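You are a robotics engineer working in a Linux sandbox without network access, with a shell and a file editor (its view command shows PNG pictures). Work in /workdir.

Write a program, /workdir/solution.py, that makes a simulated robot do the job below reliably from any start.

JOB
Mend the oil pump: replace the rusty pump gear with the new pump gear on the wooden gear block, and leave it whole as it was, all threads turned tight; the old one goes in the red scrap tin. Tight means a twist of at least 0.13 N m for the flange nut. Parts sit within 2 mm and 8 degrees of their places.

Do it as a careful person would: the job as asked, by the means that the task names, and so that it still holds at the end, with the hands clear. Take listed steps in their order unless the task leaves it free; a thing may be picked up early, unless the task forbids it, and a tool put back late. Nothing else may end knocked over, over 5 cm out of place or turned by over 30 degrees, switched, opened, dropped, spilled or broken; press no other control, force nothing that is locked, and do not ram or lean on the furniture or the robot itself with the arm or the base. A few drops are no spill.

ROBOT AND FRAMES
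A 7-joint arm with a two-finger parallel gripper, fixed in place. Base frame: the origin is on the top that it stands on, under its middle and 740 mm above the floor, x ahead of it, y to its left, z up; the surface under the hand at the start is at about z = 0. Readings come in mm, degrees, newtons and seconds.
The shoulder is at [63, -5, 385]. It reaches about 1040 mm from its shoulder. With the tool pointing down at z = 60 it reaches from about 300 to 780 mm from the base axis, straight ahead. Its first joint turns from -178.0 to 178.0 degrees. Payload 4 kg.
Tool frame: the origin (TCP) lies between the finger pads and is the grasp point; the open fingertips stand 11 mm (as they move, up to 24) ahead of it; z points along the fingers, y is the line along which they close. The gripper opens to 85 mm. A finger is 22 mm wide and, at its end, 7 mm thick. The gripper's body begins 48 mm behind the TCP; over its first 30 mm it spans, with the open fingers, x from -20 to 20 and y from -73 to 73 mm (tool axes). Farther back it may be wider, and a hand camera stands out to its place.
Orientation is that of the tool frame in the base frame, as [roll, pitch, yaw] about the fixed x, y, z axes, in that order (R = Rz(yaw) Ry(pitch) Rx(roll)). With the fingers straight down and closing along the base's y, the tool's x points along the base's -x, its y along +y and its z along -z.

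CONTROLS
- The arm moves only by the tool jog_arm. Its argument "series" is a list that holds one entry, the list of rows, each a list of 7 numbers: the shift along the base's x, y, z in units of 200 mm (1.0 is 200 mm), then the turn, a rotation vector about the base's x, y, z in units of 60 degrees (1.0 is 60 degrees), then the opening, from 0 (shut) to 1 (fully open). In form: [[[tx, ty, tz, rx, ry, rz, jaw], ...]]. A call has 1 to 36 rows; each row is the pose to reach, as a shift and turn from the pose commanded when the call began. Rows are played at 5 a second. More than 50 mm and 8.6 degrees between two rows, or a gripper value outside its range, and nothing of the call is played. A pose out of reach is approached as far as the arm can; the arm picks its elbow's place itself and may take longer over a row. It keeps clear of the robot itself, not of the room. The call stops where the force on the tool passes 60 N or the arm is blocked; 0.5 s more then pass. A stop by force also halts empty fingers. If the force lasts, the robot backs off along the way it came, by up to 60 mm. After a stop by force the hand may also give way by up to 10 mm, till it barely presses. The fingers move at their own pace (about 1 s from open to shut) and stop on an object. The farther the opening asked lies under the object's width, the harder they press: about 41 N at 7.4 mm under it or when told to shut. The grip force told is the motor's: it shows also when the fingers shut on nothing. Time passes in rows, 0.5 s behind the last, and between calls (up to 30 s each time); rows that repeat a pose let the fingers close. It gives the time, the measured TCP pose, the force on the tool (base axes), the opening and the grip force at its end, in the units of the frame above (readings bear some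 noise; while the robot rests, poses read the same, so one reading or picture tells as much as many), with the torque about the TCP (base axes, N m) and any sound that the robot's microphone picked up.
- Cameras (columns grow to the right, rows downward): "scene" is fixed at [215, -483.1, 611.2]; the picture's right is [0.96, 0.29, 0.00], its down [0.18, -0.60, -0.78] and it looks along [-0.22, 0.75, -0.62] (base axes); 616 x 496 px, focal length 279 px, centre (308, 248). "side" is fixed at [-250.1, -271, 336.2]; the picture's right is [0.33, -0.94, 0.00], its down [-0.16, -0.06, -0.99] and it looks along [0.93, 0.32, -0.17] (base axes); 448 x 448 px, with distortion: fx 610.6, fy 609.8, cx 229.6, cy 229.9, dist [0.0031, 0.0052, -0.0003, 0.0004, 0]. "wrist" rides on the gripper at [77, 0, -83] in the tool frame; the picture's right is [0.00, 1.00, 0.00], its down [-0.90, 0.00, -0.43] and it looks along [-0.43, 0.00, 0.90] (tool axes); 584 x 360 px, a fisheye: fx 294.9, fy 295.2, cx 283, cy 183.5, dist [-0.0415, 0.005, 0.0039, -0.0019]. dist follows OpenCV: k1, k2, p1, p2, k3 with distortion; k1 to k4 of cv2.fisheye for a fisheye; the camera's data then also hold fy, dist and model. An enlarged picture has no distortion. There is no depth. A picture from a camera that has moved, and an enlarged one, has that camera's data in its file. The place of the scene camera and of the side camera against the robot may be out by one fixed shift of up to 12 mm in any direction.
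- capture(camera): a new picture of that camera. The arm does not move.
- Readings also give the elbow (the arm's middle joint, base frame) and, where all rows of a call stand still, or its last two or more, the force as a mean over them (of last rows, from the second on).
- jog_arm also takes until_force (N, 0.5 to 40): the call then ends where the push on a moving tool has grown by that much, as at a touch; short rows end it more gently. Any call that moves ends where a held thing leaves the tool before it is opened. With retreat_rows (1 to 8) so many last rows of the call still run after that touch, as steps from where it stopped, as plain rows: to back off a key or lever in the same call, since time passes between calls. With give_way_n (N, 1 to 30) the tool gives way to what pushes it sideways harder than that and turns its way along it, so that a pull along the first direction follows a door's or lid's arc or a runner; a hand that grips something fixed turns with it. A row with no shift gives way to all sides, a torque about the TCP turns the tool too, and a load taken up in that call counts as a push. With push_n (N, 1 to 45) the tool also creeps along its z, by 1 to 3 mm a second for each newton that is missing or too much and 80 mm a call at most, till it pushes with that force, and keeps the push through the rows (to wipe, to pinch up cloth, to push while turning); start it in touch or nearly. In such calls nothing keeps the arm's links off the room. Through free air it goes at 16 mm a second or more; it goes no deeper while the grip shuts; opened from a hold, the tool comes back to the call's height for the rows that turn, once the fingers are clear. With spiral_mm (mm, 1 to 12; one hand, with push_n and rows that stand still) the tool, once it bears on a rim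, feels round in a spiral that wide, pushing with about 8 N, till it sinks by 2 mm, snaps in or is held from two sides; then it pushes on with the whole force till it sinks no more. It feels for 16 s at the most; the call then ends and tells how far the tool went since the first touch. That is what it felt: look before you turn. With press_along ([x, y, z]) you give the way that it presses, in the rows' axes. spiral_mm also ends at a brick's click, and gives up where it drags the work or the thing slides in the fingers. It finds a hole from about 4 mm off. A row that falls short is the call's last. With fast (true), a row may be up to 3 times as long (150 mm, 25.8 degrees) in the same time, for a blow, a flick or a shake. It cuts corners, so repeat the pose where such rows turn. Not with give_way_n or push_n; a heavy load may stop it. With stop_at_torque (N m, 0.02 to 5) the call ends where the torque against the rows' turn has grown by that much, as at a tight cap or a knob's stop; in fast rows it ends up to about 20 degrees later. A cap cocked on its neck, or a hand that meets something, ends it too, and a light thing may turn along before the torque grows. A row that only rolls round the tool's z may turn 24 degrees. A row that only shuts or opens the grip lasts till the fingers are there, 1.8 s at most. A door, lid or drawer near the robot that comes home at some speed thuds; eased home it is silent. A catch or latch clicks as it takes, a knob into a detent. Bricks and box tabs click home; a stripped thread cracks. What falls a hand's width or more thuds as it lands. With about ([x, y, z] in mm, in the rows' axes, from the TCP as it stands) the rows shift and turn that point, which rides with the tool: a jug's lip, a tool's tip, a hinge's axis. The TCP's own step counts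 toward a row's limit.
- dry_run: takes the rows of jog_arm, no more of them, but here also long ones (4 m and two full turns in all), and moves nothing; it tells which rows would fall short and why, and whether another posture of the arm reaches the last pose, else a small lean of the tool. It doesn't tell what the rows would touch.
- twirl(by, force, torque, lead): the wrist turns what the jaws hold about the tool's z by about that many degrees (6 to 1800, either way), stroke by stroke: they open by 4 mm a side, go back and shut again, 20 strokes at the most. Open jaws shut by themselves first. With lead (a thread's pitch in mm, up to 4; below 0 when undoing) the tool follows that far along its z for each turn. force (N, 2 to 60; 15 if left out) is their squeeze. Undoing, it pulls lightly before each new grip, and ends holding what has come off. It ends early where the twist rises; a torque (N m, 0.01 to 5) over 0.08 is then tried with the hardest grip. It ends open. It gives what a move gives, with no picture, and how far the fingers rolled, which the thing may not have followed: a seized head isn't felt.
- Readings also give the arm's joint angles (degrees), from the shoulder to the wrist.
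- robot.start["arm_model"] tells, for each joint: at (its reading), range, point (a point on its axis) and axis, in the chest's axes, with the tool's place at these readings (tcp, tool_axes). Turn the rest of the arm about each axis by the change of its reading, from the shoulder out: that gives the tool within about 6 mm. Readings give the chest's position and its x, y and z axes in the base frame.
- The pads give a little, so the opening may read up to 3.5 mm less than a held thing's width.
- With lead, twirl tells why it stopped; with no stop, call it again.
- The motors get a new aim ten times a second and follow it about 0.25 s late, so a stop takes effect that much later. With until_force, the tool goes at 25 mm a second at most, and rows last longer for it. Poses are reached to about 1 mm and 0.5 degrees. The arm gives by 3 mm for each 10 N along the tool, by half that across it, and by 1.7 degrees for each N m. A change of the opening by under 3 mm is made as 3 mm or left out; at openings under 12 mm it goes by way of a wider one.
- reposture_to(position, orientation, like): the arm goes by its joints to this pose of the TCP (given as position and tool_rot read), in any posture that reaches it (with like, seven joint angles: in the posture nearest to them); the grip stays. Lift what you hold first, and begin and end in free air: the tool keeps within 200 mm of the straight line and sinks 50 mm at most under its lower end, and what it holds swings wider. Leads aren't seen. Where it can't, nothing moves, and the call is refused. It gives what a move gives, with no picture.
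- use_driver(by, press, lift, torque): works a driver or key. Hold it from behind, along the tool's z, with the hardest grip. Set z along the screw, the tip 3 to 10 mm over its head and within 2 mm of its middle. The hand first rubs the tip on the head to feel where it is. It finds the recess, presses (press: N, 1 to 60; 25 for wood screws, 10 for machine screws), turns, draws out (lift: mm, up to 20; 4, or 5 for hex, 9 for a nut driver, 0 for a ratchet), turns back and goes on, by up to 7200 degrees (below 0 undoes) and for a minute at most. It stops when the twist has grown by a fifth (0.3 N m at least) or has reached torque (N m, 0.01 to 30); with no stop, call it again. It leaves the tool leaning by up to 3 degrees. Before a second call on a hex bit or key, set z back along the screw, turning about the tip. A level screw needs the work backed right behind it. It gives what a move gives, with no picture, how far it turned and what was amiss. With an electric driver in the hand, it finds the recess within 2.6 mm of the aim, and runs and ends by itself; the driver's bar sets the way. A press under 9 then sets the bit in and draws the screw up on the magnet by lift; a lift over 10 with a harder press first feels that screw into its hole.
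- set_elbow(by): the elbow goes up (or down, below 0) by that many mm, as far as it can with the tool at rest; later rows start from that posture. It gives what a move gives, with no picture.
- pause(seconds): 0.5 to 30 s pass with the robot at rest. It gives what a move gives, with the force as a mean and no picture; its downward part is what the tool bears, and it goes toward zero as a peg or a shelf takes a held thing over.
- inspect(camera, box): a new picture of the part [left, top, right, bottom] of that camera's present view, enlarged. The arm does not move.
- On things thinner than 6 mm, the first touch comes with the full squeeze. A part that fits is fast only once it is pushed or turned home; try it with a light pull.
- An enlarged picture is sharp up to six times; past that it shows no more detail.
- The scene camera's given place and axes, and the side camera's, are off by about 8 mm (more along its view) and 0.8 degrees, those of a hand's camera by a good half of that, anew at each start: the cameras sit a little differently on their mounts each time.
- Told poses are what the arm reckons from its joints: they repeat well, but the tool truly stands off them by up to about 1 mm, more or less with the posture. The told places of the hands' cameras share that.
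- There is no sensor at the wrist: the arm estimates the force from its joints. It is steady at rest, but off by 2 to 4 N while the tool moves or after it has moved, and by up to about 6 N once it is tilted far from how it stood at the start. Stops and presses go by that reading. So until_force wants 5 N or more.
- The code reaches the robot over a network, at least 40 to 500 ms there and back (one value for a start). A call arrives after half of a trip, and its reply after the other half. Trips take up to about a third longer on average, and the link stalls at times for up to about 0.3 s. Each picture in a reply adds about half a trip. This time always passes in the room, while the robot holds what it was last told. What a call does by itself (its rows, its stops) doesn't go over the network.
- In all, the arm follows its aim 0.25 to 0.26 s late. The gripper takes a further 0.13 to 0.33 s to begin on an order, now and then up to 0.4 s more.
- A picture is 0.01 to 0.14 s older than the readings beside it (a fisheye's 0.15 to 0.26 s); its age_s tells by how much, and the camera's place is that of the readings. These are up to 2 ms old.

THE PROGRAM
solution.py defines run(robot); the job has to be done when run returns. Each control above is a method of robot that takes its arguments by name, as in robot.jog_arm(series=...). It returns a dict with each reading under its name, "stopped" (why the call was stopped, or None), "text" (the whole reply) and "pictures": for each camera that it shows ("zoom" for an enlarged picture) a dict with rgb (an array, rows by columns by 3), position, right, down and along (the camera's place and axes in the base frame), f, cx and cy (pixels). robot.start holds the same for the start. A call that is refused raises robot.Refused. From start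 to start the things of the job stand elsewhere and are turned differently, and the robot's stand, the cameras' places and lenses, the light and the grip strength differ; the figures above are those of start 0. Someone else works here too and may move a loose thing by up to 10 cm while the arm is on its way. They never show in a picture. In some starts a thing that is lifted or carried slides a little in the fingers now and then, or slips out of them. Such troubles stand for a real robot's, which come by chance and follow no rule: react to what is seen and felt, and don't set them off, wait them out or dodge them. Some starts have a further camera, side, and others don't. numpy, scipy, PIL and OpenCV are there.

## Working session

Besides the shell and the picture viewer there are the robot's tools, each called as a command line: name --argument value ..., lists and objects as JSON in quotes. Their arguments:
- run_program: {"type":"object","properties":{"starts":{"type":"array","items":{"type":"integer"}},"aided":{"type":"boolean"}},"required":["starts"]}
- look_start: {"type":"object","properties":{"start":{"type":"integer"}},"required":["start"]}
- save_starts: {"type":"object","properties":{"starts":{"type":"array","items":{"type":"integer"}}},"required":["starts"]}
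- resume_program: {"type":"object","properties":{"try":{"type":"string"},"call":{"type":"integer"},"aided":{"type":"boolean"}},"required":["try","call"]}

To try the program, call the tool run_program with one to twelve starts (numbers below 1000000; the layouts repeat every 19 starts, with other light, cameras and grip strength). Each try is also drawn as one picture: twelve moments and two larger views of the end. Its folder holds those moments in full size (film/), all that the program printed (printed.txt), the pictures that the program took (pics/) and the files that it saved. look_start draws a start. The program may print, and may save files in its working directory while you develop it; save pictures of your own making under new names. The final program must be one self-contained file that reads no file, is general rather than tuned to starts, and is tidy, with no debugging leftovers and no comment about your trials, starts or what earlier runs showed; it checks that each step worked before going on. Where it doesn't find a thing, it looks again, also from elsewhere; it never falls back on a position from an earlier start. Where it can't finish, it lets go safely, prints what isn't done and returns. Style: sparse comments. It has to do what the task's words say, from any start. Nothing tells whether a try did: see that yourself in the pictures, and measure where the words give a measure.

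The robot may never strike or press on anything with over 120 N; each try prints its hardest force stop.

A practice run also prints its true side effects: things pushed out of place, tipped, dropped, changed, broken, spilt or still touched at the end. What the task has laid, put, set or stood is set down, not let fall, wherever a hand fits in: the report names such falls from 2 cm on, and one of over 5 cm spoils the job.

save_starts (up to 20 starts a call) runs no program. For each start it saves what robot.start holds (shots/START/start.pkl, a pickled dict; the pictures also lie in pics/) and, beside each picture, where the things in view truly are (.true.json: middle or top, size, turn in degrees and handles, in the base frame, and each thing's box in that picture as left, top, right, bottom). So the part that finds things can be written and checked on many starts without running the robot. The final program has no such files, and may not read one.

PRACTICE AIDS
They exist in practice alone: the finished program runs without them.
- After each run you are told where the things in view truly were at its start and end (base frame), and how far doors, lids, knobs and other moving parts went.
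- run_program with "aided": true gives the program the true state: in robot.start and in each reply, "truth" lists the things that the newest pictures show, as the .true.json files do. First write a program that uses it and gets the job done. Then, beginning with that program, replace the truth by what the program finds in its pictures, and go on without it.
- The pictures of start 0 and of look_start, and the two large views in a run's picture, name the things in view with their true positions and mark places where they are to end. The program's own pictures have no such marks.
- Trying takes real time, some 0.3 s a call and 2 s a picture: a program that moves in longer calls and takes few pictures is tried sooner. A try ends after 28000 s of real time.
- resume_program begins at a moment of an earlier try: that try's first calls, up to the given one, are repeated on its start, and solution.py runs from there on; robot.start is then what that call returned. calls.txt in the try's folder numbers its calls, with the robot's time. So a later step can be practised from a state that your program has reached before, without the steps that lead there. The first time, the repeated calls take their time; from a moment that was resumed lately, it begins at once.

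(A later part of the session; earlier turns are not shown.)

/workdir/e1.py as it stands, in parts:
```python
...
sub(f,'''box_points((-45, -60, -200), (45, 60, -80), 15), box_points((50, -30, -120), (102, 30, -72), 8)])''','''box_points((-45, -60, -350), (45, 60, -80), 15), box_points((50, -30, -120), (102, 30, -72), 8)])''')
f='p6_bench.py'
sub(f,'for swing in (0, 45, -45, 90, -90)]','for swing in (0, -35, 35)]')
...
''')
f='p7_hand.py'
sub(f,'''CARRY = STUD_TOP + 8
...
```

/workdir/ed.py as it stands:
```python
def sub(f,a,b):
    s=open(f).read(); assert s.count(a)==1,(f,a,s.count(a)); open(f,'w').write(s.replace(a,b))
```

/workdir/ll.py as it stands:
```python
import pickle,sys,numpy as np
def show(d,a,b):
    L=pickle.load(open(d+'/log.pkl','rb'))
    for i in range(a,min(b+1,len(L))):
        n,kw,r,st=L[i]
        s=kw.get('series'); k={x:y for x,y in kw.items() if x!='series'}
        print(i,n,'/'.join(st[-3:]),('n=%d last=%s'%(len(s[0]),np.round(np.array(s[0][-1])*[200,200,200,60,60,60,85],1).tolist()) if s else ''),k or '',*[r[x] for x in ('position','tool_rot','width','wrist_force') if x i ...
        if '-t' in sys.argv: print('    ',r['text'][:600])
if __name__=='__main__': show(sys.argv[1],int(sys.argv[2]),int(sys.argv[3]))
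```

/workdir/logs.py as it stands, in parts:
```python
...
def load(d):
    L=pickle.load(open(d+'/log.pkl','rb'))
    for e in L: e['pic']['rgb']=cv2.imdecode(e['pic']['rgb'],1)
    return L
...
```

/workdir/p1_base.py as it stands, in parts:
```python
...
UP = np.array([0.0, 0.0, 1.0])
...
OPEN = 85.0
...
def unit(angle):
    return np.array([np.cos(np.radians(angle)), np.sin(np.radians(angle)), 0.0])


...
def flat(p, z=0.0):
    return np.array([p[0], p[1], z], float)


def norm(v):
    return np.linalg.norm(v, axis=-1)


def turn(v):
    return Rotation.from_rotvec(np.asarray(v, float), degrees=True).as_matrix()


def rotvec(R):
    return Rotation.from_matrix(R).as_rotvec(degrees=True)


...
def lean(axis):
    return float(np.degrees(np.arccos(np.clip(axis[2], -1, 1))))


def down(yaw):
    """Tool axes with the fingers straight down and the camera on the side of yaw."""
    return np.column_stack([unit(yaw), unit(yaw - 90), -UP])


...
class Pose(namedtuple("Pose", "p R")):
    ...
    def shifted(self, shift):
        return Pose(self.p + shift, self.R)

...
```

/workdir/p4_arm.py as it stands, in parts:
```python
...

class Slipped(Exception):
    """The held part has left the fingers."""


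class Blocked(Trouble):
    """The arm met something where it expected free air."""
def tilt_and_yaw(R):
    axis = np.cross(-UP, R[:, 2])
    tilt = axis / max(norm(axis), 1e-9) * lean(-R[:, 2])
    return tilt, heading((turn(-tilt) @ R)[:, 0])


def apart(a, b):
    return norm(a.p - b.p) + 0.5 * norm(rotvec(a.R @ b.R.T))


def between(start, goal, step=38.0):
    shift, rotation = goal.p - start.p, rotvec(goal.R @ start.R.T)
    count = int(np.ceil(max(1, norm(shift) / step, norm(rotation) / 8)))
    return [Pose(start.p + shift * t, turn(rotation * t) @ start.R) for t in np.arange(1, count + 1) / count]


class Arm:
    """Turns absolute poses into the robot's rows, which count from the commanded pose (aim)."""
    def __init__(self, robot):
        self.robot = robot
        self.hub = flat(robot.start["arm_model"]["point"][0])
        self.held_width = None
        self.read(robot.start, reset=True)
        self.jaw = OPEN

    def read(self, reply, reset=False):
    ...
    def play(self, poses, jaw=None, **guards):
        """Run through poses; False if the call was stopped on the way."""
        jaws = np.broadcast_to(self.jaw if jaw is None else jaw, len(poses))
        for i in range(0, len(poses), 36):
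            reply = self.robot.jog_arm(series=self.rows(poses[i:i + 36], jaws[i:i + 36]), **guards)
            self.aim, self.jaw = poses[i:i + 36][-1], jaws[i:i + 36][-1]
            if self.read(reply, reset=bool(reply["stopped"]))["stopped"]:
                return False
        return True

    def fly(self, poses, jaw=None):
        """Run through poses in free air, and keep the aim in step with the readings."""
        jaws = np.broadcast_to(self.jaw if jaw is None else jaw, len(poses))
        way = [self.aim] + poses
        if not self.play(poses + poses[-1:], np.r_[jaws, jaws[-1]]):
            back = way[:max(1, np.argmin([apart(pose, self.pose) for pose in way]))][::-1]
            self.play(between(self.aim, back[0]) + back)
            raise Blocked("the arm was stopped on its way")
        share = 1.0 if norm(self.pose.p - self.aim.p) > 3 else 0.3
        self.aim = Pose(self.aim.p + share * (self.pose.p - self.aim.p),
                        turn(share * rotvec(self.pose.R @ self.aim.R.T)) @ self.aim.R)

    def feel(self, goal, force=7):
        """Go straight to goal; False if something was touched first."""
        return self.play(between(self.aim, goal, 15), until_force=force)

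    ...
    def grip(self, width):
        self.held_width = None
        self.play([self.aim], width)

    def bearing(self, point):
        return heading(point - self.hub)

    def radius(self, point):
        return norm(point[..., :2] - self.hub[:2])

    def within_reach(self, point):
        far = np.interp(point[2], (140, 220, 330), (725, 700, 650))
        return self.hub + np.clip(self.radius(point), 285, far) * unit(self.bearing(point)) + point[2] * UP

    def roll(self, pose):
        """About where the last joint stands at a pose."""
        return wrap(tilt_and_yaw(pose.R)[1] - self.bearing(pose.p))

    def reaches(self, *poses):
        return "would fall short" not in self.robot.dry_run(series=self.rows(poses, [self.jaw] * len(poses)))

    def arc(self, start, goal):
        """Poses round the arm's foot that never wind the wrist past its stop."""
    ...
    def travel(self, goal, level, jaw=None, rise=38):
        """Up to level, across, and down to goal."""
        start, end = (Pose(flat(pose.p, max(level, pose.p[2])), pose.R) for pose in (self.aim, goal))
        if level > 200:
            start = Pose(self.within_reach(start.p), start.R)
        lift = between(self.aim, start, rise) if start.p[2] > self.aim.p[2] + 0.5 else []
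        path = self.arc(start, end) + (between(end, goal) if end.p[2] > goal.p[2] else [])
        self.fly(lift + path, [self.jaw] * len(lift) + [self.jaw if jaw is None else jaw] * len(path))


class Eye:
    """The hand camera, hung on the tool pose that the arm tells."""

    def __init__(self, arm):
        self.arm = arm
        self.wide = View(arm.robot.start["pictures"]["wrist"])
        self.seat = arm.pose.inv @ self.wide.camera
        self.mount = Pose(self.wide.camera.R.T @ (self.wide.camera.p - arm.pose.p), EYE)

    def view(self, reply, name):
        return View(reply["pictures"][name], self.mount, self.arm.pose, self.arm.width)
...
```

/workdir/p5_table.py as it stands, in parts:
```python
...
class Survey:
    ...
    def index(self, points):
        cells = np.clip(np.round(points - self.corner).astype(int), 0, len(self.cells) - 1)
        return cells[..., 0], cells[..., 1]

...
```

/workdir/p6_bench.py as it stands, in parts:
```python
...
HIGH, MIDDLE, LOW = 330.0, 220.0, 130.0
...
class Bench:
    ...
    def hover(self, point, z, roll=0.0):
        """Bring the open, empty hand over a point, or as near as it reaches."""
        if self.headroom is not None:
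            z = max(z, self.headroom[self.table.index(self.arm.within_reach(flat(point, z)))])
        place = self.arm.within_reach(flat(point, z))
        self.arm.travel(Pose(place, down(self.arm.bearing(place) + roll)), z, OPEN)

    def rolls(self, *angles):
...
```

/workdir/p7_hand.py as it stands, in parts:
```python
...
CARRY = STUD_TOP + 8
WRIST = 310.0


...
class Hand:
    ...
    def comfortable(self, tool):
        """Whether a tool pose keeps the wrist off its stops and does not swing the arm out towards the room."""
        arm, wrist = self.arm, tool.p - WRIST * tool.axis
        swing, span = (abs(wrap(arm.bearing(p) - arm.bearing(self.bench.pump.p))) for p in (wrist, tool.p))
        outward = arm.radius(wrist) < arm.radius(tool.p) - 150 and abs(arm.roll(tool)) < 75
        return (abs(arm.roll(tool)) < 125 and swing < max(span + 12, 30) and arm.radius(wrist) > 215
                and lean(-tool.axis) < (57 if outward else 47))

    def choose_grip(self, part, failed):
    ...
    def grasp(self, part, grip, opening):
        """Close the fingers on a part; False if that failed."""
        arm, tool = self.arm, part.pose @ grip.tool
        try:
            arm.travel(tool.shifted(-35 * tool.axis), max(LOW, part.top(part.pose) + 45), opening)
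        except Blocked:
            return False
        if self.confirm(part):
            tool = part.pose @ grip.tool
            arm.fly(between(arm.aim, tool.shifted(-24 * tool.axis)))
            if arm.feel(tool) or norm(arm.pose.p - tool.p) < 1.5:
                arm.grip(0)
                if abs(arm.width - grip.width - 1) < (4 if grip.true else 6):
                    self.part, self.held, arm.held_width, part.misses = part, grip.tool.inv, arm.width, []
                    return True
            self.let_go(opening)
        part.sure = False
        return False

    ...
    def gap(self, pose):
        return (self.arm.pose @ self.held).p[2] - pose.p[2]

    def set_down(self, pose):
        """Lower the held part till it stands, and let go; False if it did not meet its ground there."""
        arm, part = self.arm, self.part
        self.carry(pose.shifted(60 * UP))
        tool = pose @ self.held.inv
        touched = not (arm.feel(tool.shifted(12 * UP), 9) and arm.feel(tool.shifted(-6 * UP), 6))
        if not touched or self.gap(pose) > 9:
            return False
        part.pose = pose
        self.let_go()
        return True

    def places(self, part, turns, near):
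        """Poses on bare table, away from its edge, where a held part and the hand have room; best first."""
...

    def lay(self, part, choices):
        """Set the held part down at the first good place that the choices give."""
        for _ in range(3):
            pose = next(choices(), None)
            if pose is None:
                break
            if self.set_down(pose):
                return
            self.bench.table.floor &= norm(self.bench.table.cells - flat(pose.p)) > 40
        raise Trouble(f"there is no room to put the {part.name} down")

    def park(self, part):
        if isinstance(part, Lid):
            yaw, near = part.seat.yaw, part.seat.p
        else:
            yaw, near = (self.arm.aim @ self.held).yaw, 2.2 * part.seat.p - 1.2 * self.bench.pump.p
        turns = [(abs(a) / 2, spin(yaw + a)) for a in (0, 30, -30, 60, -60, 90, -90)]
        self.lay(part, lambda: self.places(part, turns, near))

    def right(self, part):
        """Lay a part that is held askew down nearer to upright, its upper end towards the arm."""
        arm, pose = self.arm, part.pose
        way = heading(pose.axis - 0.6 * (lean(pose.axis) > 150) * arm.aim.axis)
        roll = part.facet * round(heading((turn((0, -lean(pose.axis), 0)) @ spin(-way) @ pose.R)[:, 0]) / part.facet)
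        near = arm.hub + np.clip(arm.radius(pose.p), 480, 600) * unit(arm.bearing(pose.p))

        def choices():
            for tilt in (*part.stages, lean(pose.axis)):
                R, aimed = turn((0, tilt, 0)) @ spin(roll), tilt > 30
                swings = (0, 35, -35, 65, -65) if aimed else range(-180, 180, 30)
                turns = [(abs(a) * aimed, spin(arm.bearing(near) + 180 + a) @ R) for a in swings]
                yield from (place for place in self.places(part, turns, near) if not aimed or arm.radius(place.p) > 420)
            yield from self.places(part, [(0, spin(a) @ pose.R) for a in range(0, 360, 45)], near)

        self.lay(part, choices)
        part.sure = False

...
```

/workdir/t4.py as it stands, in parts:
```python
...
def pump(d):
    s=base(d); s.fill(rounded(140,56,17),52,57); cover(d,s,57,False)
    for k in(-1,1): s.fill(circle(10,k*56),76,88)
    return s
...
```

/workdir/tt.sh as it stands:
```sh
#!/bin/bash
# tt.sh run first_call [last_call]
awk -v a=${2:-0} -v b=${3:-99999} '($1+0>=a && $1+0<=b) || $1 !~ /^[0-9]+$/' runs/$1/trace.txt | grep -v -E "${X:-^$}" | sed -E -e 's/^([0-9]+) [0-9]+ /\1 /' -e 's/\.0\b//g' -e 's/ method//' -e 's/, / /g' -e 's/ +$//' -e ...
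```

```bash
cd /workdir; python - <<'EOF'
import pickle,glob,numpy as np
for f in sorted(glob.glob('runs/02[1-3]*/log.pkl')):
    L=pickle.load(open(f,'rb'))
    J=np.array([e[2]['joint angles']+[e[2]['elbow'][2]] for e in L if 'joint angles' in e[2]])
    print(f[5:-8],'start',J[0].round().astype(int),'min',J.min(0).round().astype(int),'max',J.max(0).round().astype(int))
print(L[0][2]['arm_model']['range'])
L=pickle.load(open('runs/023_start56/log.pkl','rb')); last=0
for i,e in enumerate(L):
    r=e[2]
    if 'joint angles' in r and abs(r['joint angles'][2]-last)>6:
        last=r['joint angles'][2]; p=np.array(r['position']); print(i,e[3][-4:-2],p.round(),'r%.0f'%np.hypot(p[0]-60,p[1]),np.round(r['tool_rot']),np.round(r['joint angles']),r['elbow'][2])
EOF
```

```text
021_start41 start [ 52  19  -5  96   2  65 123 782] min [ -11   13  -90   72  -22  -43 -175  216] max [100 115  14 145 162 111 123 795]
021_start53 start [ 29  30 -12  84   7  67 138 750] min [ 29  30 -54  66 -51  42 -80 528] max [ 99  71  51 104  58  76 138 750]
022_start39 start [ 52  29   5  80  -3  72 133 753] min [  38   29  -54   26  -55    6 -105  473] max [115  78  56 123  56  92 133 753]
022_start40 start [-43  44 -88  94  44  86 132 691] min [-43  39 -88  44 -51  31 -96 489] max [ 50  76  50 101  65  88 132 714]
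022_start47 start [-21  43 -57  84  36  73 141 698] min [-67  39 -67  41 -51   9 -82 499] max [  0  75  52 121  70  86 141 713]
022_start50 start [ 44  25  -7  81   3  75 129 767] min [-10   9 -59  81 -28  20 -76 714] max [ 84  39  25 133  31  75 129 800]
022_start51 start [ 94  32 -36  89  19  66  47 745] min [  40   17  -60   16 -110  -19 -154  444] max [136  81  67 143  62  91 124 788]
022_start52 start [  14   34   49   87  -26   71 -141  732] min [ -53   34  -56   42  -53   10 -141  490] max [ 14  76  53 121  62  85  97 732]
022_start53 start [ 29  30 -12  84   7  67 138 750] min [  6  26 -65  65 -52   0 -80 423] max [ 99  86  52 129  69  76 138 763]
022_start54 start [  22   37   53   90  -31   69 -144  719] min [ -13   16  -67   39  -53  -32 -144  432] max [ 92  83  53 116  69  84  89 789]
023_start42 start [ 63  31  -8  86   4  64 108 748] min [ 38  31 -57  51 -52  15 -78 502] max [ 95  74  52 114  62  78 108 748]
023_start43 start [-26  37 -54  83  30  75 151 725] min [-26  29 -57  30 -49 -45 -98 404] max [ 91  87  48 139  68 118 151 754]
023_start44 start [  -8   27   31   88  -15   68 -139  757] min [ -13   27  -59   64  -52    5 -139  492] max [ 50  76  51 125  80  74  86 757]
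023_start46 start [-36  46 -66  87  43  75 145 681] min [-36  11 -66  80 -33 -10 -88 611] max [ 60  58  17 136  55  75 145 798]
023_start49 start [  31   33   56   99  -30   64 -145  735] min [ -14    2  -32   12  -72  -68 -145  350] max [ 92  95  84 145  59 118 110 805]
023_start50 start [ 44  25  -7  81   3  75 129 767] min [ -15    6  -57   75  -32   -7 -103  603] max [104  59  42 136  70  75 129 803]
023_start55 start [ 50  33 -10  83   6  64 119 739] min [  2   5 -22  83 -56   4 -79 605] max [ 90  58  54 138  45  64 119 804]
023_start56 start [ 70  20  -8 101   3  59 101 781] min [ -54    2 -120   96 -154 -117  -59  296] max [ 84 103  56 145  50  61 176 805]
[[-175.0, 175.0], [-126.0, 126.0], [-175.0, 175.0], [2.0, 145.0], [-175.0, 175.0], [-117.0, 117.0], [-175.0, 175.0]]
0 [] [158. 399. 311.] r411 [-180.    0.  180.] [ 70.  20.  -8. 101.   3.  59. 101.] 781.0
2 ['hover', 'travel'] [274. 189. 330.] r285 [180.  -0.  41.] [ 56.   2.  16. 120.  -1.  58.   1.] 805.0
14 ['hover', 'travel'] [270. 192. 330.] r285 [180.   0. 102.] [ 50.   2.   8. 120.  -0.  58.  60.] 804.9
22 ['hover', 'travel'] [232. 227. 140.] r284 [180.   0. 143.] [ 54.  29.   1. 136.  -1.  15.  91.] 752.9
24 ['hover', 'travel'] [271. 192. 180.] r285 [180.   0.  42.] [ 66.  23.  30. 135. -26.  27.  28.] 770.3
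26 ['hover', 'travel'] [232. 227. 140.] r285 [180.  -0. -37.] [ 84.  34.  43. 137. -55.  28. -32.] 730.0
28 ['hover', 'travel'] [334. 190. 140.] r333 [-180.    0.  -55.] [ 70.  40.  50. 129. -55.  37. -34.] 704.9
30 ['hover', 'travel'] [399. -32. 330.] r341 [-180.    0.  -65.] [ 41.  13.  56. 112. -12.  61. -45.] 794.1
35 ['hover', 'travel'] [399. -32. 330.] r341 [180.   0.  -5.] [ 30.  11.  42. 112.  -8.  60.  10.] 796.9
40 ['hover', 'travel'] [400. -31. 330.] r341 [-180.   -0.   55.] [ 24.  10.  34. 112.  -7.  60.  68.] 798.1
45 ['hover', 'travel'] [440. 295. 220.] r481 [-180.    0.   38.] [ 56.  36.  28.  96. -21.  53.  18.] 720.9
47 ['hover', 'travel'] [326. 190. 136.] r327 [180.   0.  35.] [ 51.  33.  21. 129. -30.  22.  30.] 737.0
49 ['spin_nut', 'travel'] [327. 191. 126.] r328 [-180.    0.  -31.] [ 62.  38.  36. 130. -51.  28. -15.] 715.9
52 ['run', 'undo_nut'] [326. 190. 105.] r327 [180.  -0. 149.] [ 29.  38.  -8. 129.  20.  14.  94.] 719.0
53 ['run', 'undo_nut'] [326. 189. 104.] r327 [180.  -0. -31.] [ 58.  40.  30. 130. -55.  23. -12.] 705.0
55 ['run', 'undo_nut'] [326. 190. 106.] r327 [180.   0. 149.] [ 29.  38.  -9. 129.  23.  14.  91.] 719.1
56 ['run', 'undo_nut'] [327. 190. 106.] r328 [-180.   -0.  -31.] [ 56.  39.  28. 130. -52.  22. -14.] 709.0
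58 ['run', 'undo_nut'] [326. 190. 106.] r327 [180.   0. 149.] [ 28.  38.  -9. 129.  22.  15.  92.] 718.9
59 ['run', 'undo_nut'] [327. 190. 106.] r327 [-180.    0.  -31.] [ 55.  39.  27. 130. -51.  21. -15.] 709.9
61 ['run', 'undo_nut'] [326. 190. 107.] r327 [180.  -0. 149.] [ 28.  38. -10. 129.  24.  15.  90.] 719.0
62 ['run', 'undo_nut'] [327. 190. 107.] r328 [-180.    0.  -32.] [ 57.  40.  30. 130. -53.  23. -14.] 707.8
64 ['run', 'undo_nut'] [326. 190. 108.] r327 [180.  -0. 149.] [ 28.  37. -10. 129.  23.  15.  91.] 719.9
65 ['run', 'undo_nut'] [327. 190. 108.] r328 [180.  -0. -31.] [ 55.  39.  27. 130. -49.  22. -18.] 710.9
67 ['run', 'undo_nut'] [326. 190. 109.] r327 [180.  -0. 149.] [ 27.  37. -11. 129.  25.  15.  89.] 720.2
68 ['run', 'undo_nut'] [327. 191. 108.] r328 [180.   0. -31.] [ 56.  39.  28. 130. -50.  22. -17.] 711.0
70 ['run', 'undo_nut'] [326. 190. 109.] r327 [180.   0. 149.] [ 28.  37. -10. 129.  24.  15.  90.] 721.0
71 ['run', 'undo_nut'] [327. 190. 110.] r328 [-180.    0.  -31.] [ 55.  38.  28. 130. -50.  22. -16.] 713.0
73 ['run', 'undo_nut'] [326. 190. 111.] r327 [180.   0. 149.] [ 28.  37. -10. 129.  23.  16.  91.] 721.8
74 ['run', 'undo_nut'] [327. 190. 110.] r328 [-180.   -0.  -31.] [ 56.  38.  28. 130. -51.  22. -16.] 712.2
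76 ['run', 'undo_nut'] [326. 190. 111.] r327 [180.  -0. 149.] [ 28.  37. -10. 129.  22.  16.  92.] 722.9
77 ['run', 'undo_nut'] [327. 189. 111.] r327 [-180.    0.  -31.] [ 57.  39.  30. 130. -52.  23. -15.] 711.9
79 ['run', 'undo_nut'] [326. 190. 112.] r327 [180.   0. 149.] [ 27.  37. -11. 129.  25.  16.  89.] 722.8
80 ['run', 'undo_nut'] [327. 190. 112.] r328 [180.  -0. -31.] [ 56.  38.  28. 130. -48.  22. -19.] 713.9
82 ['run', 'undo_nut'] [326. 190. 113.] r327 [180.  -0. 149.] [ 27.  37. -11. 129.  24.  16.  90.] 723.1
83 ['run', 'undo_nut'] [327. 190. 113.] r327 [-180.    0.  -31.] [ 55.  38.  27. 130. -48.  22. -19.] 716.0
85 ['run', 'undo_nut'] [326. 190. 114.] r327 [180.   0. 149.] [ 27.  36. -11. 129.  24.  16.  91.] 723.9
86 ['run', 'undo_nut'] [327. 190. 114.] r328 [-180.    0.  -32.] [ 56.  38.  28. 130. -49.  23. -18.] 714.9
88 ['run', 'undo_nut'] [327. 190. 114.] r327 [180.  -0. 149.] [ 27.  36. -11. 129.  24.  16.  90.] 724.0
92 ['lay', 'set_down'] [391.  70.  40.] r338 [180.   0. 119.] [ 10.  49.  -2. 127.  20.   4.  87.] 663.0
96 ['hover', 'travel'] [240. 221. 135.] r284 [-180.    0.  151.] [ 41.  31. -13. 136.  26.  16.  74.] 747.0
98 ['spin_nut', 'travel'] [215. 190. 126.] r245 [-180.   -0.  -30.] [ 64.  31.  18. 144. -57.  11. -22.] 746.0
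99 ['undo_nut', 'spin_nut'] [215. 189. 104.] r244 [-180.   -0.  -30.] [ 50.  36.  -1. 145. -64.  -0. -17.] 728.0
137 ['run', 'undo_nut'] [214. 190. 114.] r245 [-180.    0.  150.] [ 46.  34.  -7. 144.  50.   5.  49.] 736.0
141 ['lay', 'set_down'] [181. 279.  40.] r304 [180.  -0. 150.] [ 68.  48.   2. 134.  47.  -3.  37.] 664.1
184 ['hover', 'travel'] [338.  64. 130.] r285 [180.  -0. -42.] [ 21.  31.  11. 137. -24.  14. -31.] 745.0
186 ['hover', 'travel'] [338.  64. 130.] r285 [-180.   -0.   68.] [  4.  32. -11. 136.  24.  14.  31.] 743.9
189 ['grasp', 'travel'] [298.  55. 100.] r244 [180.  -0.  11.] [ 14.  36.   0. 145.  -1.  -2.  -1.] 724.1
192 ['take', 'grasp'] [298.  54.  66.] r244 [180.  -0.  11.] [  2.  46. -15. 145. -48. -15.  45.] 677.9
194 ['carry', 'travel'] [288. 190. 124.] r297 [-180.   -0.    0.] [  19.   36.  -28.  134. -128.  -21.   88.] 724.9
197 ['mesh', 'insert'] [289. 190.  80.] r297 [-180.    0.    1.] [  30.   42.  -13.  135. -114.  -10.   76.] 699.1
199 ['mesh', 'let_go'] [288. 190. 115.] r296 [-180.    0.    1.] [  20.   38.  -27.  134. -123.  -20.   84.] 718.9
205 ['take', 'grasp'] [270. 310.  44.] r375 [180.   0.   0.] [  41.   51.  -21.  120. -123.  -19.   70.] 648.9
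211 ['lay_on', 'insert'] [269. 190.  73.] r283 [180.  -1.   0.] [  47.   42.    6.  139. -106.    4.   64.] 697.0
213 ['lay_on', 'let_go'] [270. 190. 108.] r283 [180.  -1.   0.] [  26.   38.  -22.  137. -116.  -15.   73.] 720.1
214 ['hover', 'travel'] [272. 191. 130.] r285 [-180.    0.  -13.] [  20.   35.  -29.  136. -128.  -21.   73.] 732.0
216 ['hover', 'travel'] [272. 191. 129.] r285 [180.   0.  97.] [   4.   45.  -54.  135. -109.  -38.  162.] 684.9
219 ['grasp', 'travel'] [390. -20.  59.] r331 [-180.    0.   -0.] [ -17.   47.  -18.  128. -114.  -14.  119.] 671.2
221 ['hover', 'travel'] [391. -20. 130.] r332 [-180.    0.   52.] [ -40.   47.  -54.  127. -115.  -41.  171.] 674.0
223 ['hover', 'travel'] [391. -20. 130.] r332 [-180.    0.  -59.] [ -24.   37.  -28.  127. -138.  -25.   84.] 723.0
225 ['hover', 'travel'] [390. -21. 219.] r331 [-180.    0.  -64.] [ -35.   26.  -42.  122. -154.  -41.   93.] 764.9
230 ['hover', 'travel'] [390. -20. 220.] r330 [180.   0.  -3.] [ -45.   33.  -58.  122. -141.  -47.  139.] 742.0
235 ['hover', 'travel'] [391. -20. 220.] r331 [-180.    0.   57.] [ -54.   54.  -86.  122. -120.  -70.  176.] 634.1
240 ['hover', 'travel'] [349.  10. 130.] r289 [-180.    0.   57.] [ -45.   63.  -77.  134. -102.  -63.  153.] 578.9
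242 ['hover', 'travel'] [349.   9. 130.] r289 [180.   0. -53.] [ -41.   53.  -65.  134. -105.  -49.   48.] 642.9
248 ['take', 'grasp'] [349.   9.  23.] r289 [-180.    0.   -1.] [-38.  74. -57. 134. -78. -55.  84.] 507.0
250 ['carry', 'travel'] [270. 190. 122.] r283 [-180.   -0.    0.] [  -3.   58.  -69.  136. -100.  -54.   56.] 609.9
253 ['lay_on', 'insert'] [270. 190.  81.] r283 [-180.   -0.    0.] [  1.  64. -63. 137. -90. -53.  49.] 572.9
258 ['hover', 'travel'] [272. 191. 130.] r285 [180.  -0.  97.] [  -5.   66.  -79.  135. -100.  -65.  152.] 564.9
261 ['grasp', 'travel'] [390.  70.  63.] r337 [180.   0.  -1.] [-28.  68. -61. 126. -93. -54.  87.] 550.8
268 ['lose', 'let_go'] [390.  70. 125.] r338 [180.   0.  -0.] [ -31.   60.  -69.  126. -106.  -57.   96.] 603.1
271 ['hover', 'travel'] [391.  70. 130.] r338 [-180.   -0.   67.] [ -34.   66.  -77.  126. -103.  -66.  161.] 560.0
274 ['grasp', 'travel'] [393.  70.  63.] r340 [-180.    2.    0.] [-28.  68. -61. 124. -97. -54.  93.] 551.0
279 ['carry', 'travel'] [326. 190. 125.] r327 [-180.    0.   25.] [  -9.   61.  -71.  127. -104.  -58.   95.] 594.0
287 ['spin_nut', 'travel'] [326. 190. 136.] r327 [180.   0. 116.] [  -4.  103. -114.  127.  -94. -117.  175.] 296.0
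```

```bash
cd /workdir; cat p1_base.py p4_arm.py > solution.py; cat >> solution.py <<'EOF'


def run(robot):
    print(list(robot.start))
    robot.start.setdefault("arm_model", {"point": [[63, -5, 0]]})
    arm = Arm(robot)
    show = lambda n: print(n, arm.reply["time"], np.round(arm.pose.p), np.round(arm.reply["joint angles"]), arm.reply["elbow"], arm.reply["stopped"])
    show("start")
    for z in (180,):
        goal = Pose(arm.hub + 285 * unit(42) + z * UP, down(42))
        arm.travel(goal, z, OPEN); show("there")
        r = robot.reposture_to(position=arm.reply["position"], orientation=arm.reply["tool_rot"], like=[42, 25, 0, 130, 0, 25, 0])
        arm.read(r, reset=True); show("after"); print(r["text"])
    arm.travel(Pose(np.array([326, 190, 135.]), down(143)), 135); show("next")
EOF
```

```text
(no output)
```

resume_program --try "023_start56" --call 235

```text
start 56: the program ran to its end; ended at 509 s after 3 calls; force stops 0; side effects: none; picture: runs/024_start56/film.png
truly, at the start (base frame, mm): pump gear middle [297.0, 55.0, 28.0], turned 136.0 degrees; brass wear plate middle [270.0, 190.0, 55.0], turned 0.0 degrees; pump cover middle [270.0, 190.0, 69.0], turned 0.0 degrees; flange nut middle [214.0, 190.0, 82.0], turned 0.0 degrees; flange nut middle [326.0, 190.0, 82.0], turned 0.0 degrees; scrap top [435.0, 290.0, 4.0], turned 0.0 degrees; oil pump leaflet middle [238.0, 458.0, 133.0], turned 1.0 degrees; ribbed wooden rest middle [60.0, 225.0, 8.0], turned 0.0 degrees; red scrap tin middle [435.0, 290.0, 18.0], turned 0.0 degrees
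truly, at the end (base frame, mm): pump gear middle [252.0, 190.0, 42.0], turned 0.0 degrees; pump gear middle [288.0, 190.0, 42.0], turned 127.0 degrees; brass wear plate middle [270.0, 190.0, 55.0], turned 0.0 degrees; pump cover middle [349.0, 10.0, 11.0], turned -1.0 degrees; flange nut middle [181.0, 279.0, 6.0], turned -180.0 degrees; flange nut middle [391.0, 69.0, 6.0], turned 149.0 degrees; rusty pump gear middle [436.0, 291.0, 32.0], turned 16.0 degrees; scrap top [435.0, 290.0, 4.0], turned 0.0 degrees; wooden gear block middle [440.0, 160.0, 13.0], turned 0.0 degrees; red scrap tin middle [435.0, 290.0, 18.0], turned 0.0 degrees; black lock washer middle [560.0, 225.0, 19.0], turned 143.0 degrees; distance sleeve middle [560.0, 140.0, 15.0], turned 110.0 degrees; oil pump leaflet middle [238.0, 458.0, 133.0], turned 1.0 degrees; ribbed wooden rest middle [60.0, 225.0, 8.0], turned 0.0 degrees; needle bearing middle [645.0, 225.0, 22.0], turned 11.0 degrees; yellow-ringed gear middle [645.0, 140.0, 18.0], turned 99.0 degrees
['stopped', 'text', 'time', 'position', 'tool_rot', 'wrist_force', 'torque', 'width', 'grasp_force', 'joint angles', 'elbow', "joints allow a turn about the tool's z of", 'chest position', 'chest axes', 'pictures', 'arm_model']
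start 495.8 [391. -20. 220.] [ -54.   54.  -86.  122. -120.  -70.  176.] [249.9, -281.1, 634.0] None
there 498.4 [271. 191. 180.] [  -7.   47.  -74.  132. -118.  -53.  112.] [359.9, -45.2, 677.0] None
after 505.6 [271. 190. 180.] [ 40.  22.  -2. 134.   2.  24.  -2.] [182.0, 96.9, 775.9] None
time: 505.6
position: [271.2, 190.5, 180.0]
tool_rot: [179.9, 0.0, 42.1]
wrist_force: [0.8, 0.6, 0.6]
torque: [-0.02, 0.12, -0.03]
width: 85.2
grasp_force: 0.1
joint angles: [40.4, 21.7, -2.0, 134.0, 2.1, 24.3, -2.1]
elbow: [182.0, 96.9, 775.9]
chest position: [0.1, 0.1, 384.8]
chest axes: [[1.0, 0.0, 0.0], [0.0, 1.0, 0.0], [0.0, 0.0, 1.0]]
next 509.2 [326. 190. 135.] [ 17.  35. -26. 128.  38.  24.  69.] [292.0, 63.0, 730.1] None
```

```bash
cd /workdir; python ll.py runs/021_start41 203 218 -j | grep -v -E 'inspect|dry_run' | cut -c1-210;  python ll.py runs/021_start41 240 250 -j | grep -v -E 'inspect|dry_run'| cut -c1-210; python ll.py runs/023_start49 249 262 -j | grep -v -E 'inspect|dry_run'| cut -c1-210; X='check_hold|touch' ./tt.sh 021_start41 195 260
```

```text
205 jog_arm travel/fly/play n=16 last=[-40.3, -32.3, -58.1, 9.2, -45.5, 48.7, 44.4]  [394.6, 291.4, 129.2] [-178.0, -43.2, 34.3] 44.4 [-1.8, -1.9, 0.2]  [-2, 100, -86, 145, 142, 105, -100]
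207 jog_arm grasp/fly/play n=3 last=[3.3, 2.2, -65.1, -0.1, -2.2, 0.9, 44.4]  [397.8, 294.0, 64.4] [179.7, -44.7, 36.7] 44.4 [-2.1, 0.1, -1.6]  [-2, 103, -67, 142, 159, 99, -104]
208 jog_arm grasp/feel/play n=2 last=[13.6, 10.0, -17.1, 0.1, -0.0, 0.0, 44.4] {'until_force': 7} [411.8, 302.9, 47.0] [179.7, -44.7, 36.7] 44.4 [-3.4, 0.4, 1.0]  [-4, 104, -66, 138, 161, 95, -102]
209 jog_arm grasp/grip/play n=1 last=[0.0, 0.0, 0.0, 0.0, 0.0, 0.0, 0.0]  [411.5, 303.4, 48.3] [-179.9, -45.2, 36.5] 13.3 [-3.0, 1.5, 2.5]  [-4, 104, -65, 138, 162, 94, -102]
210 jog_arm let_go/grip/play n=1 last=[0.0, 0.0, 0.0, 0.0, 0.0, 0.0, 44.4]  [411.9, 303.4, 47.3] [-179.9, -44.9, 36.6] 44.4 [-2.2, 0.3, 0.7]  [-4, 104, -65, 138, 161, 94, -102]
211 jog_arm let_go/fly/play n=3 last=[-19.8, -14.8, 24.8, 0.0, 0.0, 0.0, 44.4]  [391.6, 288.9, 72.0] [-179.9, -44.9, 36.6] 44.4 [-2.6, 0.9, -1.4]  [-2, 103, -68, 144, 158, 101, -105]
212 jog_arm travel/fly/play n=15 last=[41.1, 32.4, 58.1, -9.1, 45.5, -48.1, 85.0]  [393.0, 289.5, 95.3] [-179.8, -44.8, 36.6] 44.4 [-1.6, -0.3, -1.9]  [-4, 115, -85, 145, 156, 111, -86]
214 jog_arm travel/fly/play n=15 last=[39.8, 31.9, 34.7, -42.9, 18.7, 55.9, 85.0]  [394.2, 291.3, 105.3] [179.8, -44.6, 36.6] 85.0 [-2.6, -0.7, -1.1]  [-2, 110, -85, 145, 152, 110, -90]
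244 jog_arm travel/fly/play n=6 last=[2.9, -6.2, -31.1, 0.4, -0.2, 6.0, 26.4]  [395.6, 292.3, 117.8] [179.7, -44.3, 36.8] 85.0 [-1.3, -0.6, -0.6]  [-2, 106, -86, 145, 148, 109, -94]
246 jog_arm grasp/fly/play n=3 last=[7.5, -2.4, -51.3, 0.6, -0.4, 5.9, 26.4]  [402.7, 290.3, 66.6] [-180.0, -45.1, 42.8] 26.2 [-0.1, -1.2, -0.4]  [-11, 105, -69, 142, 161, 91, -91]
247 jog_arm grasp/feel/play n=2 last=[12.6, 11.3, -17.0, -0.0, 0.0, -0.1, 26.4] {'until_force': 7} [415.8, 302.0, 48.5] [-180.0, -45.1, 42.2] 26.2 [-2.9, -2.5, 0.7]  [-11, 106, -68, 138, 162, 88, -90]
248 jog_arm grasp/grip/play n=1 last=[0.0, 0.0, 0.0, 0.0, 0.0, 0.0, 0.0]  [415.7, 301.8, 49.7] [-180.0, -45.1, 42.2] 12.9 [-3.5, -1.6, -0.2]  [-11, 106, -68, 138, 162, 88, -90]
250 jog_arm travel/fly/play n=33 last=[16.6, 17.3, 78.6, 20.5, 60.3, -112.1, 0.0]  [432.4, 318.6, 127.7] [180.0, 7.8, -80.1] 12.9 [0.1, -2.1, -2.5]  [-3, 78, -82, 100, 78, 73, -175]
249 jog_arm travel/fly/play n=33 last=[5.5, -8.6, 109.9, 67.7, 69.3, 65.7, 0.0]  [566.6, -9.7, 178.6] [173.0, 41.3, -9.0] 56.1 [0.4, 1.8, -2.8]  [1, 76, 7, 29, -4, 117, -3]
250 jog_arm set_down/feel/play n=6 last=[-0.2, -0.0, -88.6, 5.4, 3.1, 2.4, 0.0] {'until_force': 9} [564.9, -9.5, 89.6] [180.0, 44.3, -2.1] 56.1 [0.4, 2.6, 0.1]  [-1, 88, 2, 19, -2, 117, 0]
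251 jog_arm set_down/feel/play n=2 last=[0.0, 0.0, -18.0, -0.0, 0.0, 0.0, 0.0] {'until_force': 6} [565.0, -9.0, 78.1] [-179.8, 44.7, -1.4] 56.1 [-1.5, 2.2, -0.5] stopped in row 2: the force on the tool changed 
252 jog_arm let_go/grip/play n=1 last=[0.0, 0.0, 0.0, 0.0, 0.0, 0.0, 70.1]  [565.1, -9.0, 78.1] [-179.7, 44.7, -1.4] 70.8 [-1.3, 2.2, 1.7]  [-1, 90, 2, 16, -2, 118, 0]
253 jog_arm let_go/fly/play n=3 last=[24.6, -0.7, 24.9, 0.0, 0.0, 0.0, 70.1]  [565.0, -9.0, 78.0] [-179.8, 44.7, -1.4] 70.8 [-1.3, 2.2, 1.8]  [-1, 90, 2, 16, -2, 118, 0]
254 jog_arm travel/fly/play n=17 last=[-4.6, -0.7, 107.0, -22.5, -40.6, -51.7, 85.0]  [563.7, -8.6, 101.6] [-179.7, 44.6, -1.4] 70.8 [-1.2, 1.5, 4.2]  [-1, 86, 1, 20, -2, 118, 0]
256 jog_arm travel/fly/play n=17 last=[-3.3, -1.1, 83.4, 20.2, -41.7, 52.5, 85.0]  [562.2, -8.9, 135.0] [-179.6, 44.0, -1.3] 85.3 [-0.5, 3.4, 2.3]  [-1, 81, 1, 25, -2, 117, 0]
259 jog_arm travel/fly/play n=18 last=[-52.5, 1.8, -33.6, -2.7, -89.0, -0.3, 69.0]  [562.2, -9.3, 152.9] [180.0, 43.6, -1.6] 85.3 [-1.5, 2.5, 2.4]  [-1, 79, 1, 27, -1, 118, 0]
261 jog_arm grasp/fly/play n=13 last=[-44.6, 1.8, -59.5, -2.4, -88.2, 0.2, 69.0]  [517.5, -7.6, 93.3] [-179.8, -45.0, -1.6] 69.3 [3.8, 0.9, 1.4]  [-3, 59, -3, 144, -2, -68, 2]
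262 jog_arm grasp/feel/play n=2 last=[16.9, -0.4, -17.0, -0.1, 0.1, 0.0, 69.0] {'until_force': 7} [534.4, -7.9, 75.6] [-179.8, -45.0, -1.5] 69.3 [1.8, 0.2, 0.8]  [-3, 61, -3, 140, -1, -66, 2]
199  set_down P(431.7 321 22.1 y2.8 l53) -> True
199  hunt new gear [431.7 321 22.1]
203  examine P(431.7 321 22.1 y2.8 l53) True P(432.2 321.5 21.4 y2.3 l53) true(433 321 22 y39 l53) 0.45
204  choose_grip T(411.1 303.6 47.1 y37 l45) False w29 o44
206  confirm True P(432.8 321.4 21.4 y1.7 l53) true(433 321 22 y39 l53) 0.42
211  hunt new gear [431.7 321 22.1]
215  examine P(432.8 321.4 21.4 y1.7 l53) True P(437.9 322.4 23.4 y-23.5 l53) true(438 322 22 y14 l53) 0.45
243  choose_grip T(415.4 301.8 49.5 y43 l45) False w11 o26
245  confirm True P(438.2 321.9 23.4 y-23.6 l53) true(438 322 22 y14 l53) 0.44
248  right new gear
254  set_down P(431.7 321 28 y-133.6 l0) -> True
254  hunt new gear [431.7 321 28]
258  examine P(431.7 321 28 y-133.6 l0) True P(431.7 322.1 27 y-133.7 l0) true(432 322 28 y-98 l0) 0.46
259  choose_grip T(431.7 321.8 64.3 y46 l0) True w13 o28
```

```bash
cd /workdir; python - <<'EOF'
from ed import sub
import pickle
L=pickle.load(open('runs/023_start56/log.pkl','rb')); m=L[0][2]['arm_model']; print({k:m[k] for k in m if k in('point','tcp')}, L[0][2]['elbow'],L[0][2]['chest position'])
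sub('p4_arm.py','''class Slipped(Exception):''','''UPPER_ARM, FOREARM, WRIST = 421.0, 314.0, 310.0


class Slipped(Exception):''')
sub('p7_hand.py','WRIST = 310.0\n','')
sub('p4_arm.py','''        self.hub = flat(robot.start["arm_model"]["point"][0])
''','''        self.hub = flat(robot.start["arm_model"]["point"][0])
        self.shoulder = flat(self.hub, robot.start["chest position"][2] + robot.start["arm_model"]["point"][1][2])
''')
sub('p4_arm.py','''        """Run through poses; False if the call was stopped on the way."""''','''        """Run through poses; False if the call was stopped or fell short."""''')
sub('p4_arm.py','''            if self.read(reply, reset=bool(reply["stopped"]))["stopped"]:
                return False
''','''            ended = bool(reply["stopped"]) or "out of reach" in reply["text"]
            self.read(reply, reset=ended)
            if ended:
                return False
''')
sub('p4_arm.py','''        """Run through poses in free air, and keep the aim in step with the readings."""''','''        """Run through poses in free air, and keep the aim in step with the readings; False if it fell short."""''')
sub('p4_arm.py','''        if not self.play(poses + poses[-1:], np.r_[jaws, jaws[-1]]):
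''','''        arrived = self.play(poses + poses[-1:], np.r_[jaws, jaws[-1]])
        if self.reply["stopped"]:
''')
sub('p4_arm.py','''                        turn(share * rotvec(self.pose.R @ self.aim.R.T)) @ self.aim.R)
''','''                        turn(share * rotvec(self.pose.R @ self.aim.R.T)) @ self.aim.R)
        return arrived
''')
sub('p4_arm.py','''    def reaches(self, *poses):''','''    def at_ease(self, pose):
        """Whether the elbow and the wrist keep off their stops at a pose."""
        line = pose.p - WRIST * pose.axis - self.shoulder
        span = norm(line)
        if not 241 + lean(-pose.axis) / 2 < span < UPPER_ARM + FOREARM - 5:
            return False
        along, across = (span ** 2 + FOREARM ** 2 - UPPER_ARM ** 2) / (2 * span), line * line[2] / span ** 2 - UP
        forearm = along * line / span + np.sqrt(FOREARM ** 2 - along ** 2) * across / norm(across)
        return forearm @ pose.axis > FOREARM * unit(108)[0]

    def reaches(self, *poses):''')
s=open('p4_arm.py').read(); a=s.index('        start, end = (Pose(flat(pose.p, max(level'); b=s.index('\n\nclass Eye')
s=s[:a]+'''        for _ in range(4):
            start, end = (Pose(flat(pose.p, max(level, pose.p[2])), pose.R) for pose in (self.aim, goal))
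            if level > 200:
                start = Pose(self.within_reach(start.p), start.R)
            lift = between(self.aim, start, rise) if start.p[2] > self.aim.p[2] + 0.5 else []
            path = self.arc(start, end) + (between(end, goal) if end.p[2] > goal.p[2] else [])
            if self.fly(lift + path, [self.jaw] * len(lift) + [self.jaw if jaw is None else jaw] * len(path)):
                return
            if apart(self.pose, goal) < 6:
                return
            self.ease()
        raise Blocked("the arm does not reach where it has to go")

    def ease(self):
        """A small step away from the stops: up, more upright and towards the middle of the reach."""
        tilt, yaw = tilt_and_yaw(self.aim.R)
        step = 10 * UP + 5 * np.sign(480 - self.radius(self.aim.p)) * unit(self.bearing(self.aim.p))
        self.fly(between(self.aim, Pose(self.aim.p + step, turn(0.8 * tilt) @ down(yaw))))

    def unwind(self, bearing):
        """Go back to the plain posture, at that bearing, if the wrist has flipped; True if it had."""
        if max(abs(self.reply["joint angles"][i]) for i in (2, 4)) < 92:
            return False
        level = max(180, self.aim.p[2])
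        try:
            self.travel(Pose(self.hub + 285 * unit(bearing) + 180 * UP, down(bearing)), level, OPEN)
        except Blocked:
            if self.pose.p[2] < 175:
                raise
        try:
            self.read(self.robot.reposture_to(position=self.reply["position"], orientation=self.reply["tool_rot"],
                                              like=[bearing, 22, 0, 134, 0, 25, 0]), reset=True)
        except self.robot.Refused:
            pass
        return True
'''+s[b:]
open('p4_arm.py','w').write(s)
sub('p6_bench.py','''        self.arm.travel(Pose(place, down(self.arm.bearing(place) + roll)), z, OPEN)
''','''        goal = Pose(place, down(self.arm.bearing(place) + roll))
        self.arm.travel(goal, z, OPEN)
        if self.unwind():
            self.arm.travel(goal, max(z, self.arm.aim.p[2]), OPEN)

    def unwind(self):
        return self.table is not None and self.arm.unwind(self.arm.bearing(self.pump.p))
''')
sub('p7_hand.py','''        return (abs(arm.roll(tool)) < 125 and swing < max(span + 12, 30) and arm.radius(wrist) > 215
                and lean(-tool.axis) < (57 if outward else 47))
''','''        back = tool.shifted(-35 * tool.axis)
        return (abs(arm.roll(tool)) < 125 and swing < max(span + 12, 30) and lean(-tool.axis) < (57 if outward else 47)
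                and all(map(arm.at_ease, (tool, back, Pose(flat(back.p, max(back.p[2], LOW + 20)), tool.R)))))
''')
sub('p7_hand.py','''        arm, tool = self.arm, part.pose @ grip.tool
        try:
''','''        arm, tool = self.arm, part.pose @ grip.tool
        self.bench.unwind()
        try:
''')
sub('p7_hand.py','''    def set_down(self, pose):
        """Lower the held part till it stands, and let go; False if it did not meet its ground there."""
''','''    def set_down(self, pose, slack=9):
        """Lower the held part till it stands, and let go; False if it did not meet its ground within slack of there."""
''')
sub('p7_hand.py','''        touched = not (arm.feel(tool.shifted(12 * UP), 9) and arm.feel(tool.shifted(-6 * UP), 6))
        if not touched or self.gap(pose) > 9:
            return False
        part.pose = pose
''','''        if arm.feel(tool.shifted(12 * UP), 9):
            arm.feel(tool.shifted(-max(6, slack / 3) * UP), 6)
        if not arm.reply["stopped"] or self.gap(pose) > slack:
            return False
        part.pose, part.sure = pose, abs(self.gap(pose)) < 9
''')
sub('p7_hand.py','''    def lay(self, part, choices):
        """Set the held part down at the first good place that the choices give."""
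        for _ in range(3):
            pose = next(choices(), None)
            if pose is None:
                break
            if self.set_down(pose):
''','''    def lay(self, part, choices, slacks):
        """Set the held part down at the first good place that the choices give."""
        for slack in slacks:
            pose = next(choices(), None)
            if pose is None:
                break
            if self.set_down(pose, slack):
''')
sub('p7_hand.py','self.lay(part, lambda: self.places(part, turns, near))','self.lay(part, lambda: self.places(part, turns, near), (9, 60, 60))')
sub('p7_hand.py','self.lay(part, choices)\n','self.lay(part, choices, (60, 60, 60))\n')
EOF
sed -n '/def withdraw/,/^def run/p' p8_job.py
```

```text
{'point': [[60.0, 0.0, -128.3], [65.1, -1.8, 0.0], [95.5, 63.3, 197.9], [113.7, 131.9, 396.0], [141.3, 309.4, 289.9], [158.3, 398.9, 235.9], [158.0, 399.0, 68.4]], 'tcp': [158.0, 399.1, -73.6]} [114.0, 132.1, 781.0] [0.1, 0.1, 384.8]
    def withdraw(self):
        """Put down what the hand holds and lift it clear."""
        arm, hand = self.arm, self.hand
        try:
            if hand.part is not None:
                hand.park(hand.part)
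        except Slipped:
            pass
        if arm.jaw == 0:
            arm.grip(min(arm.width + 12, OPEN))
        arm.fly(between(arm.aim, Pose(flat(arm.aim.p, max(arm.aim.p[2], MIDDLE)), arm.aim.R), 25))


def run(robot):
```

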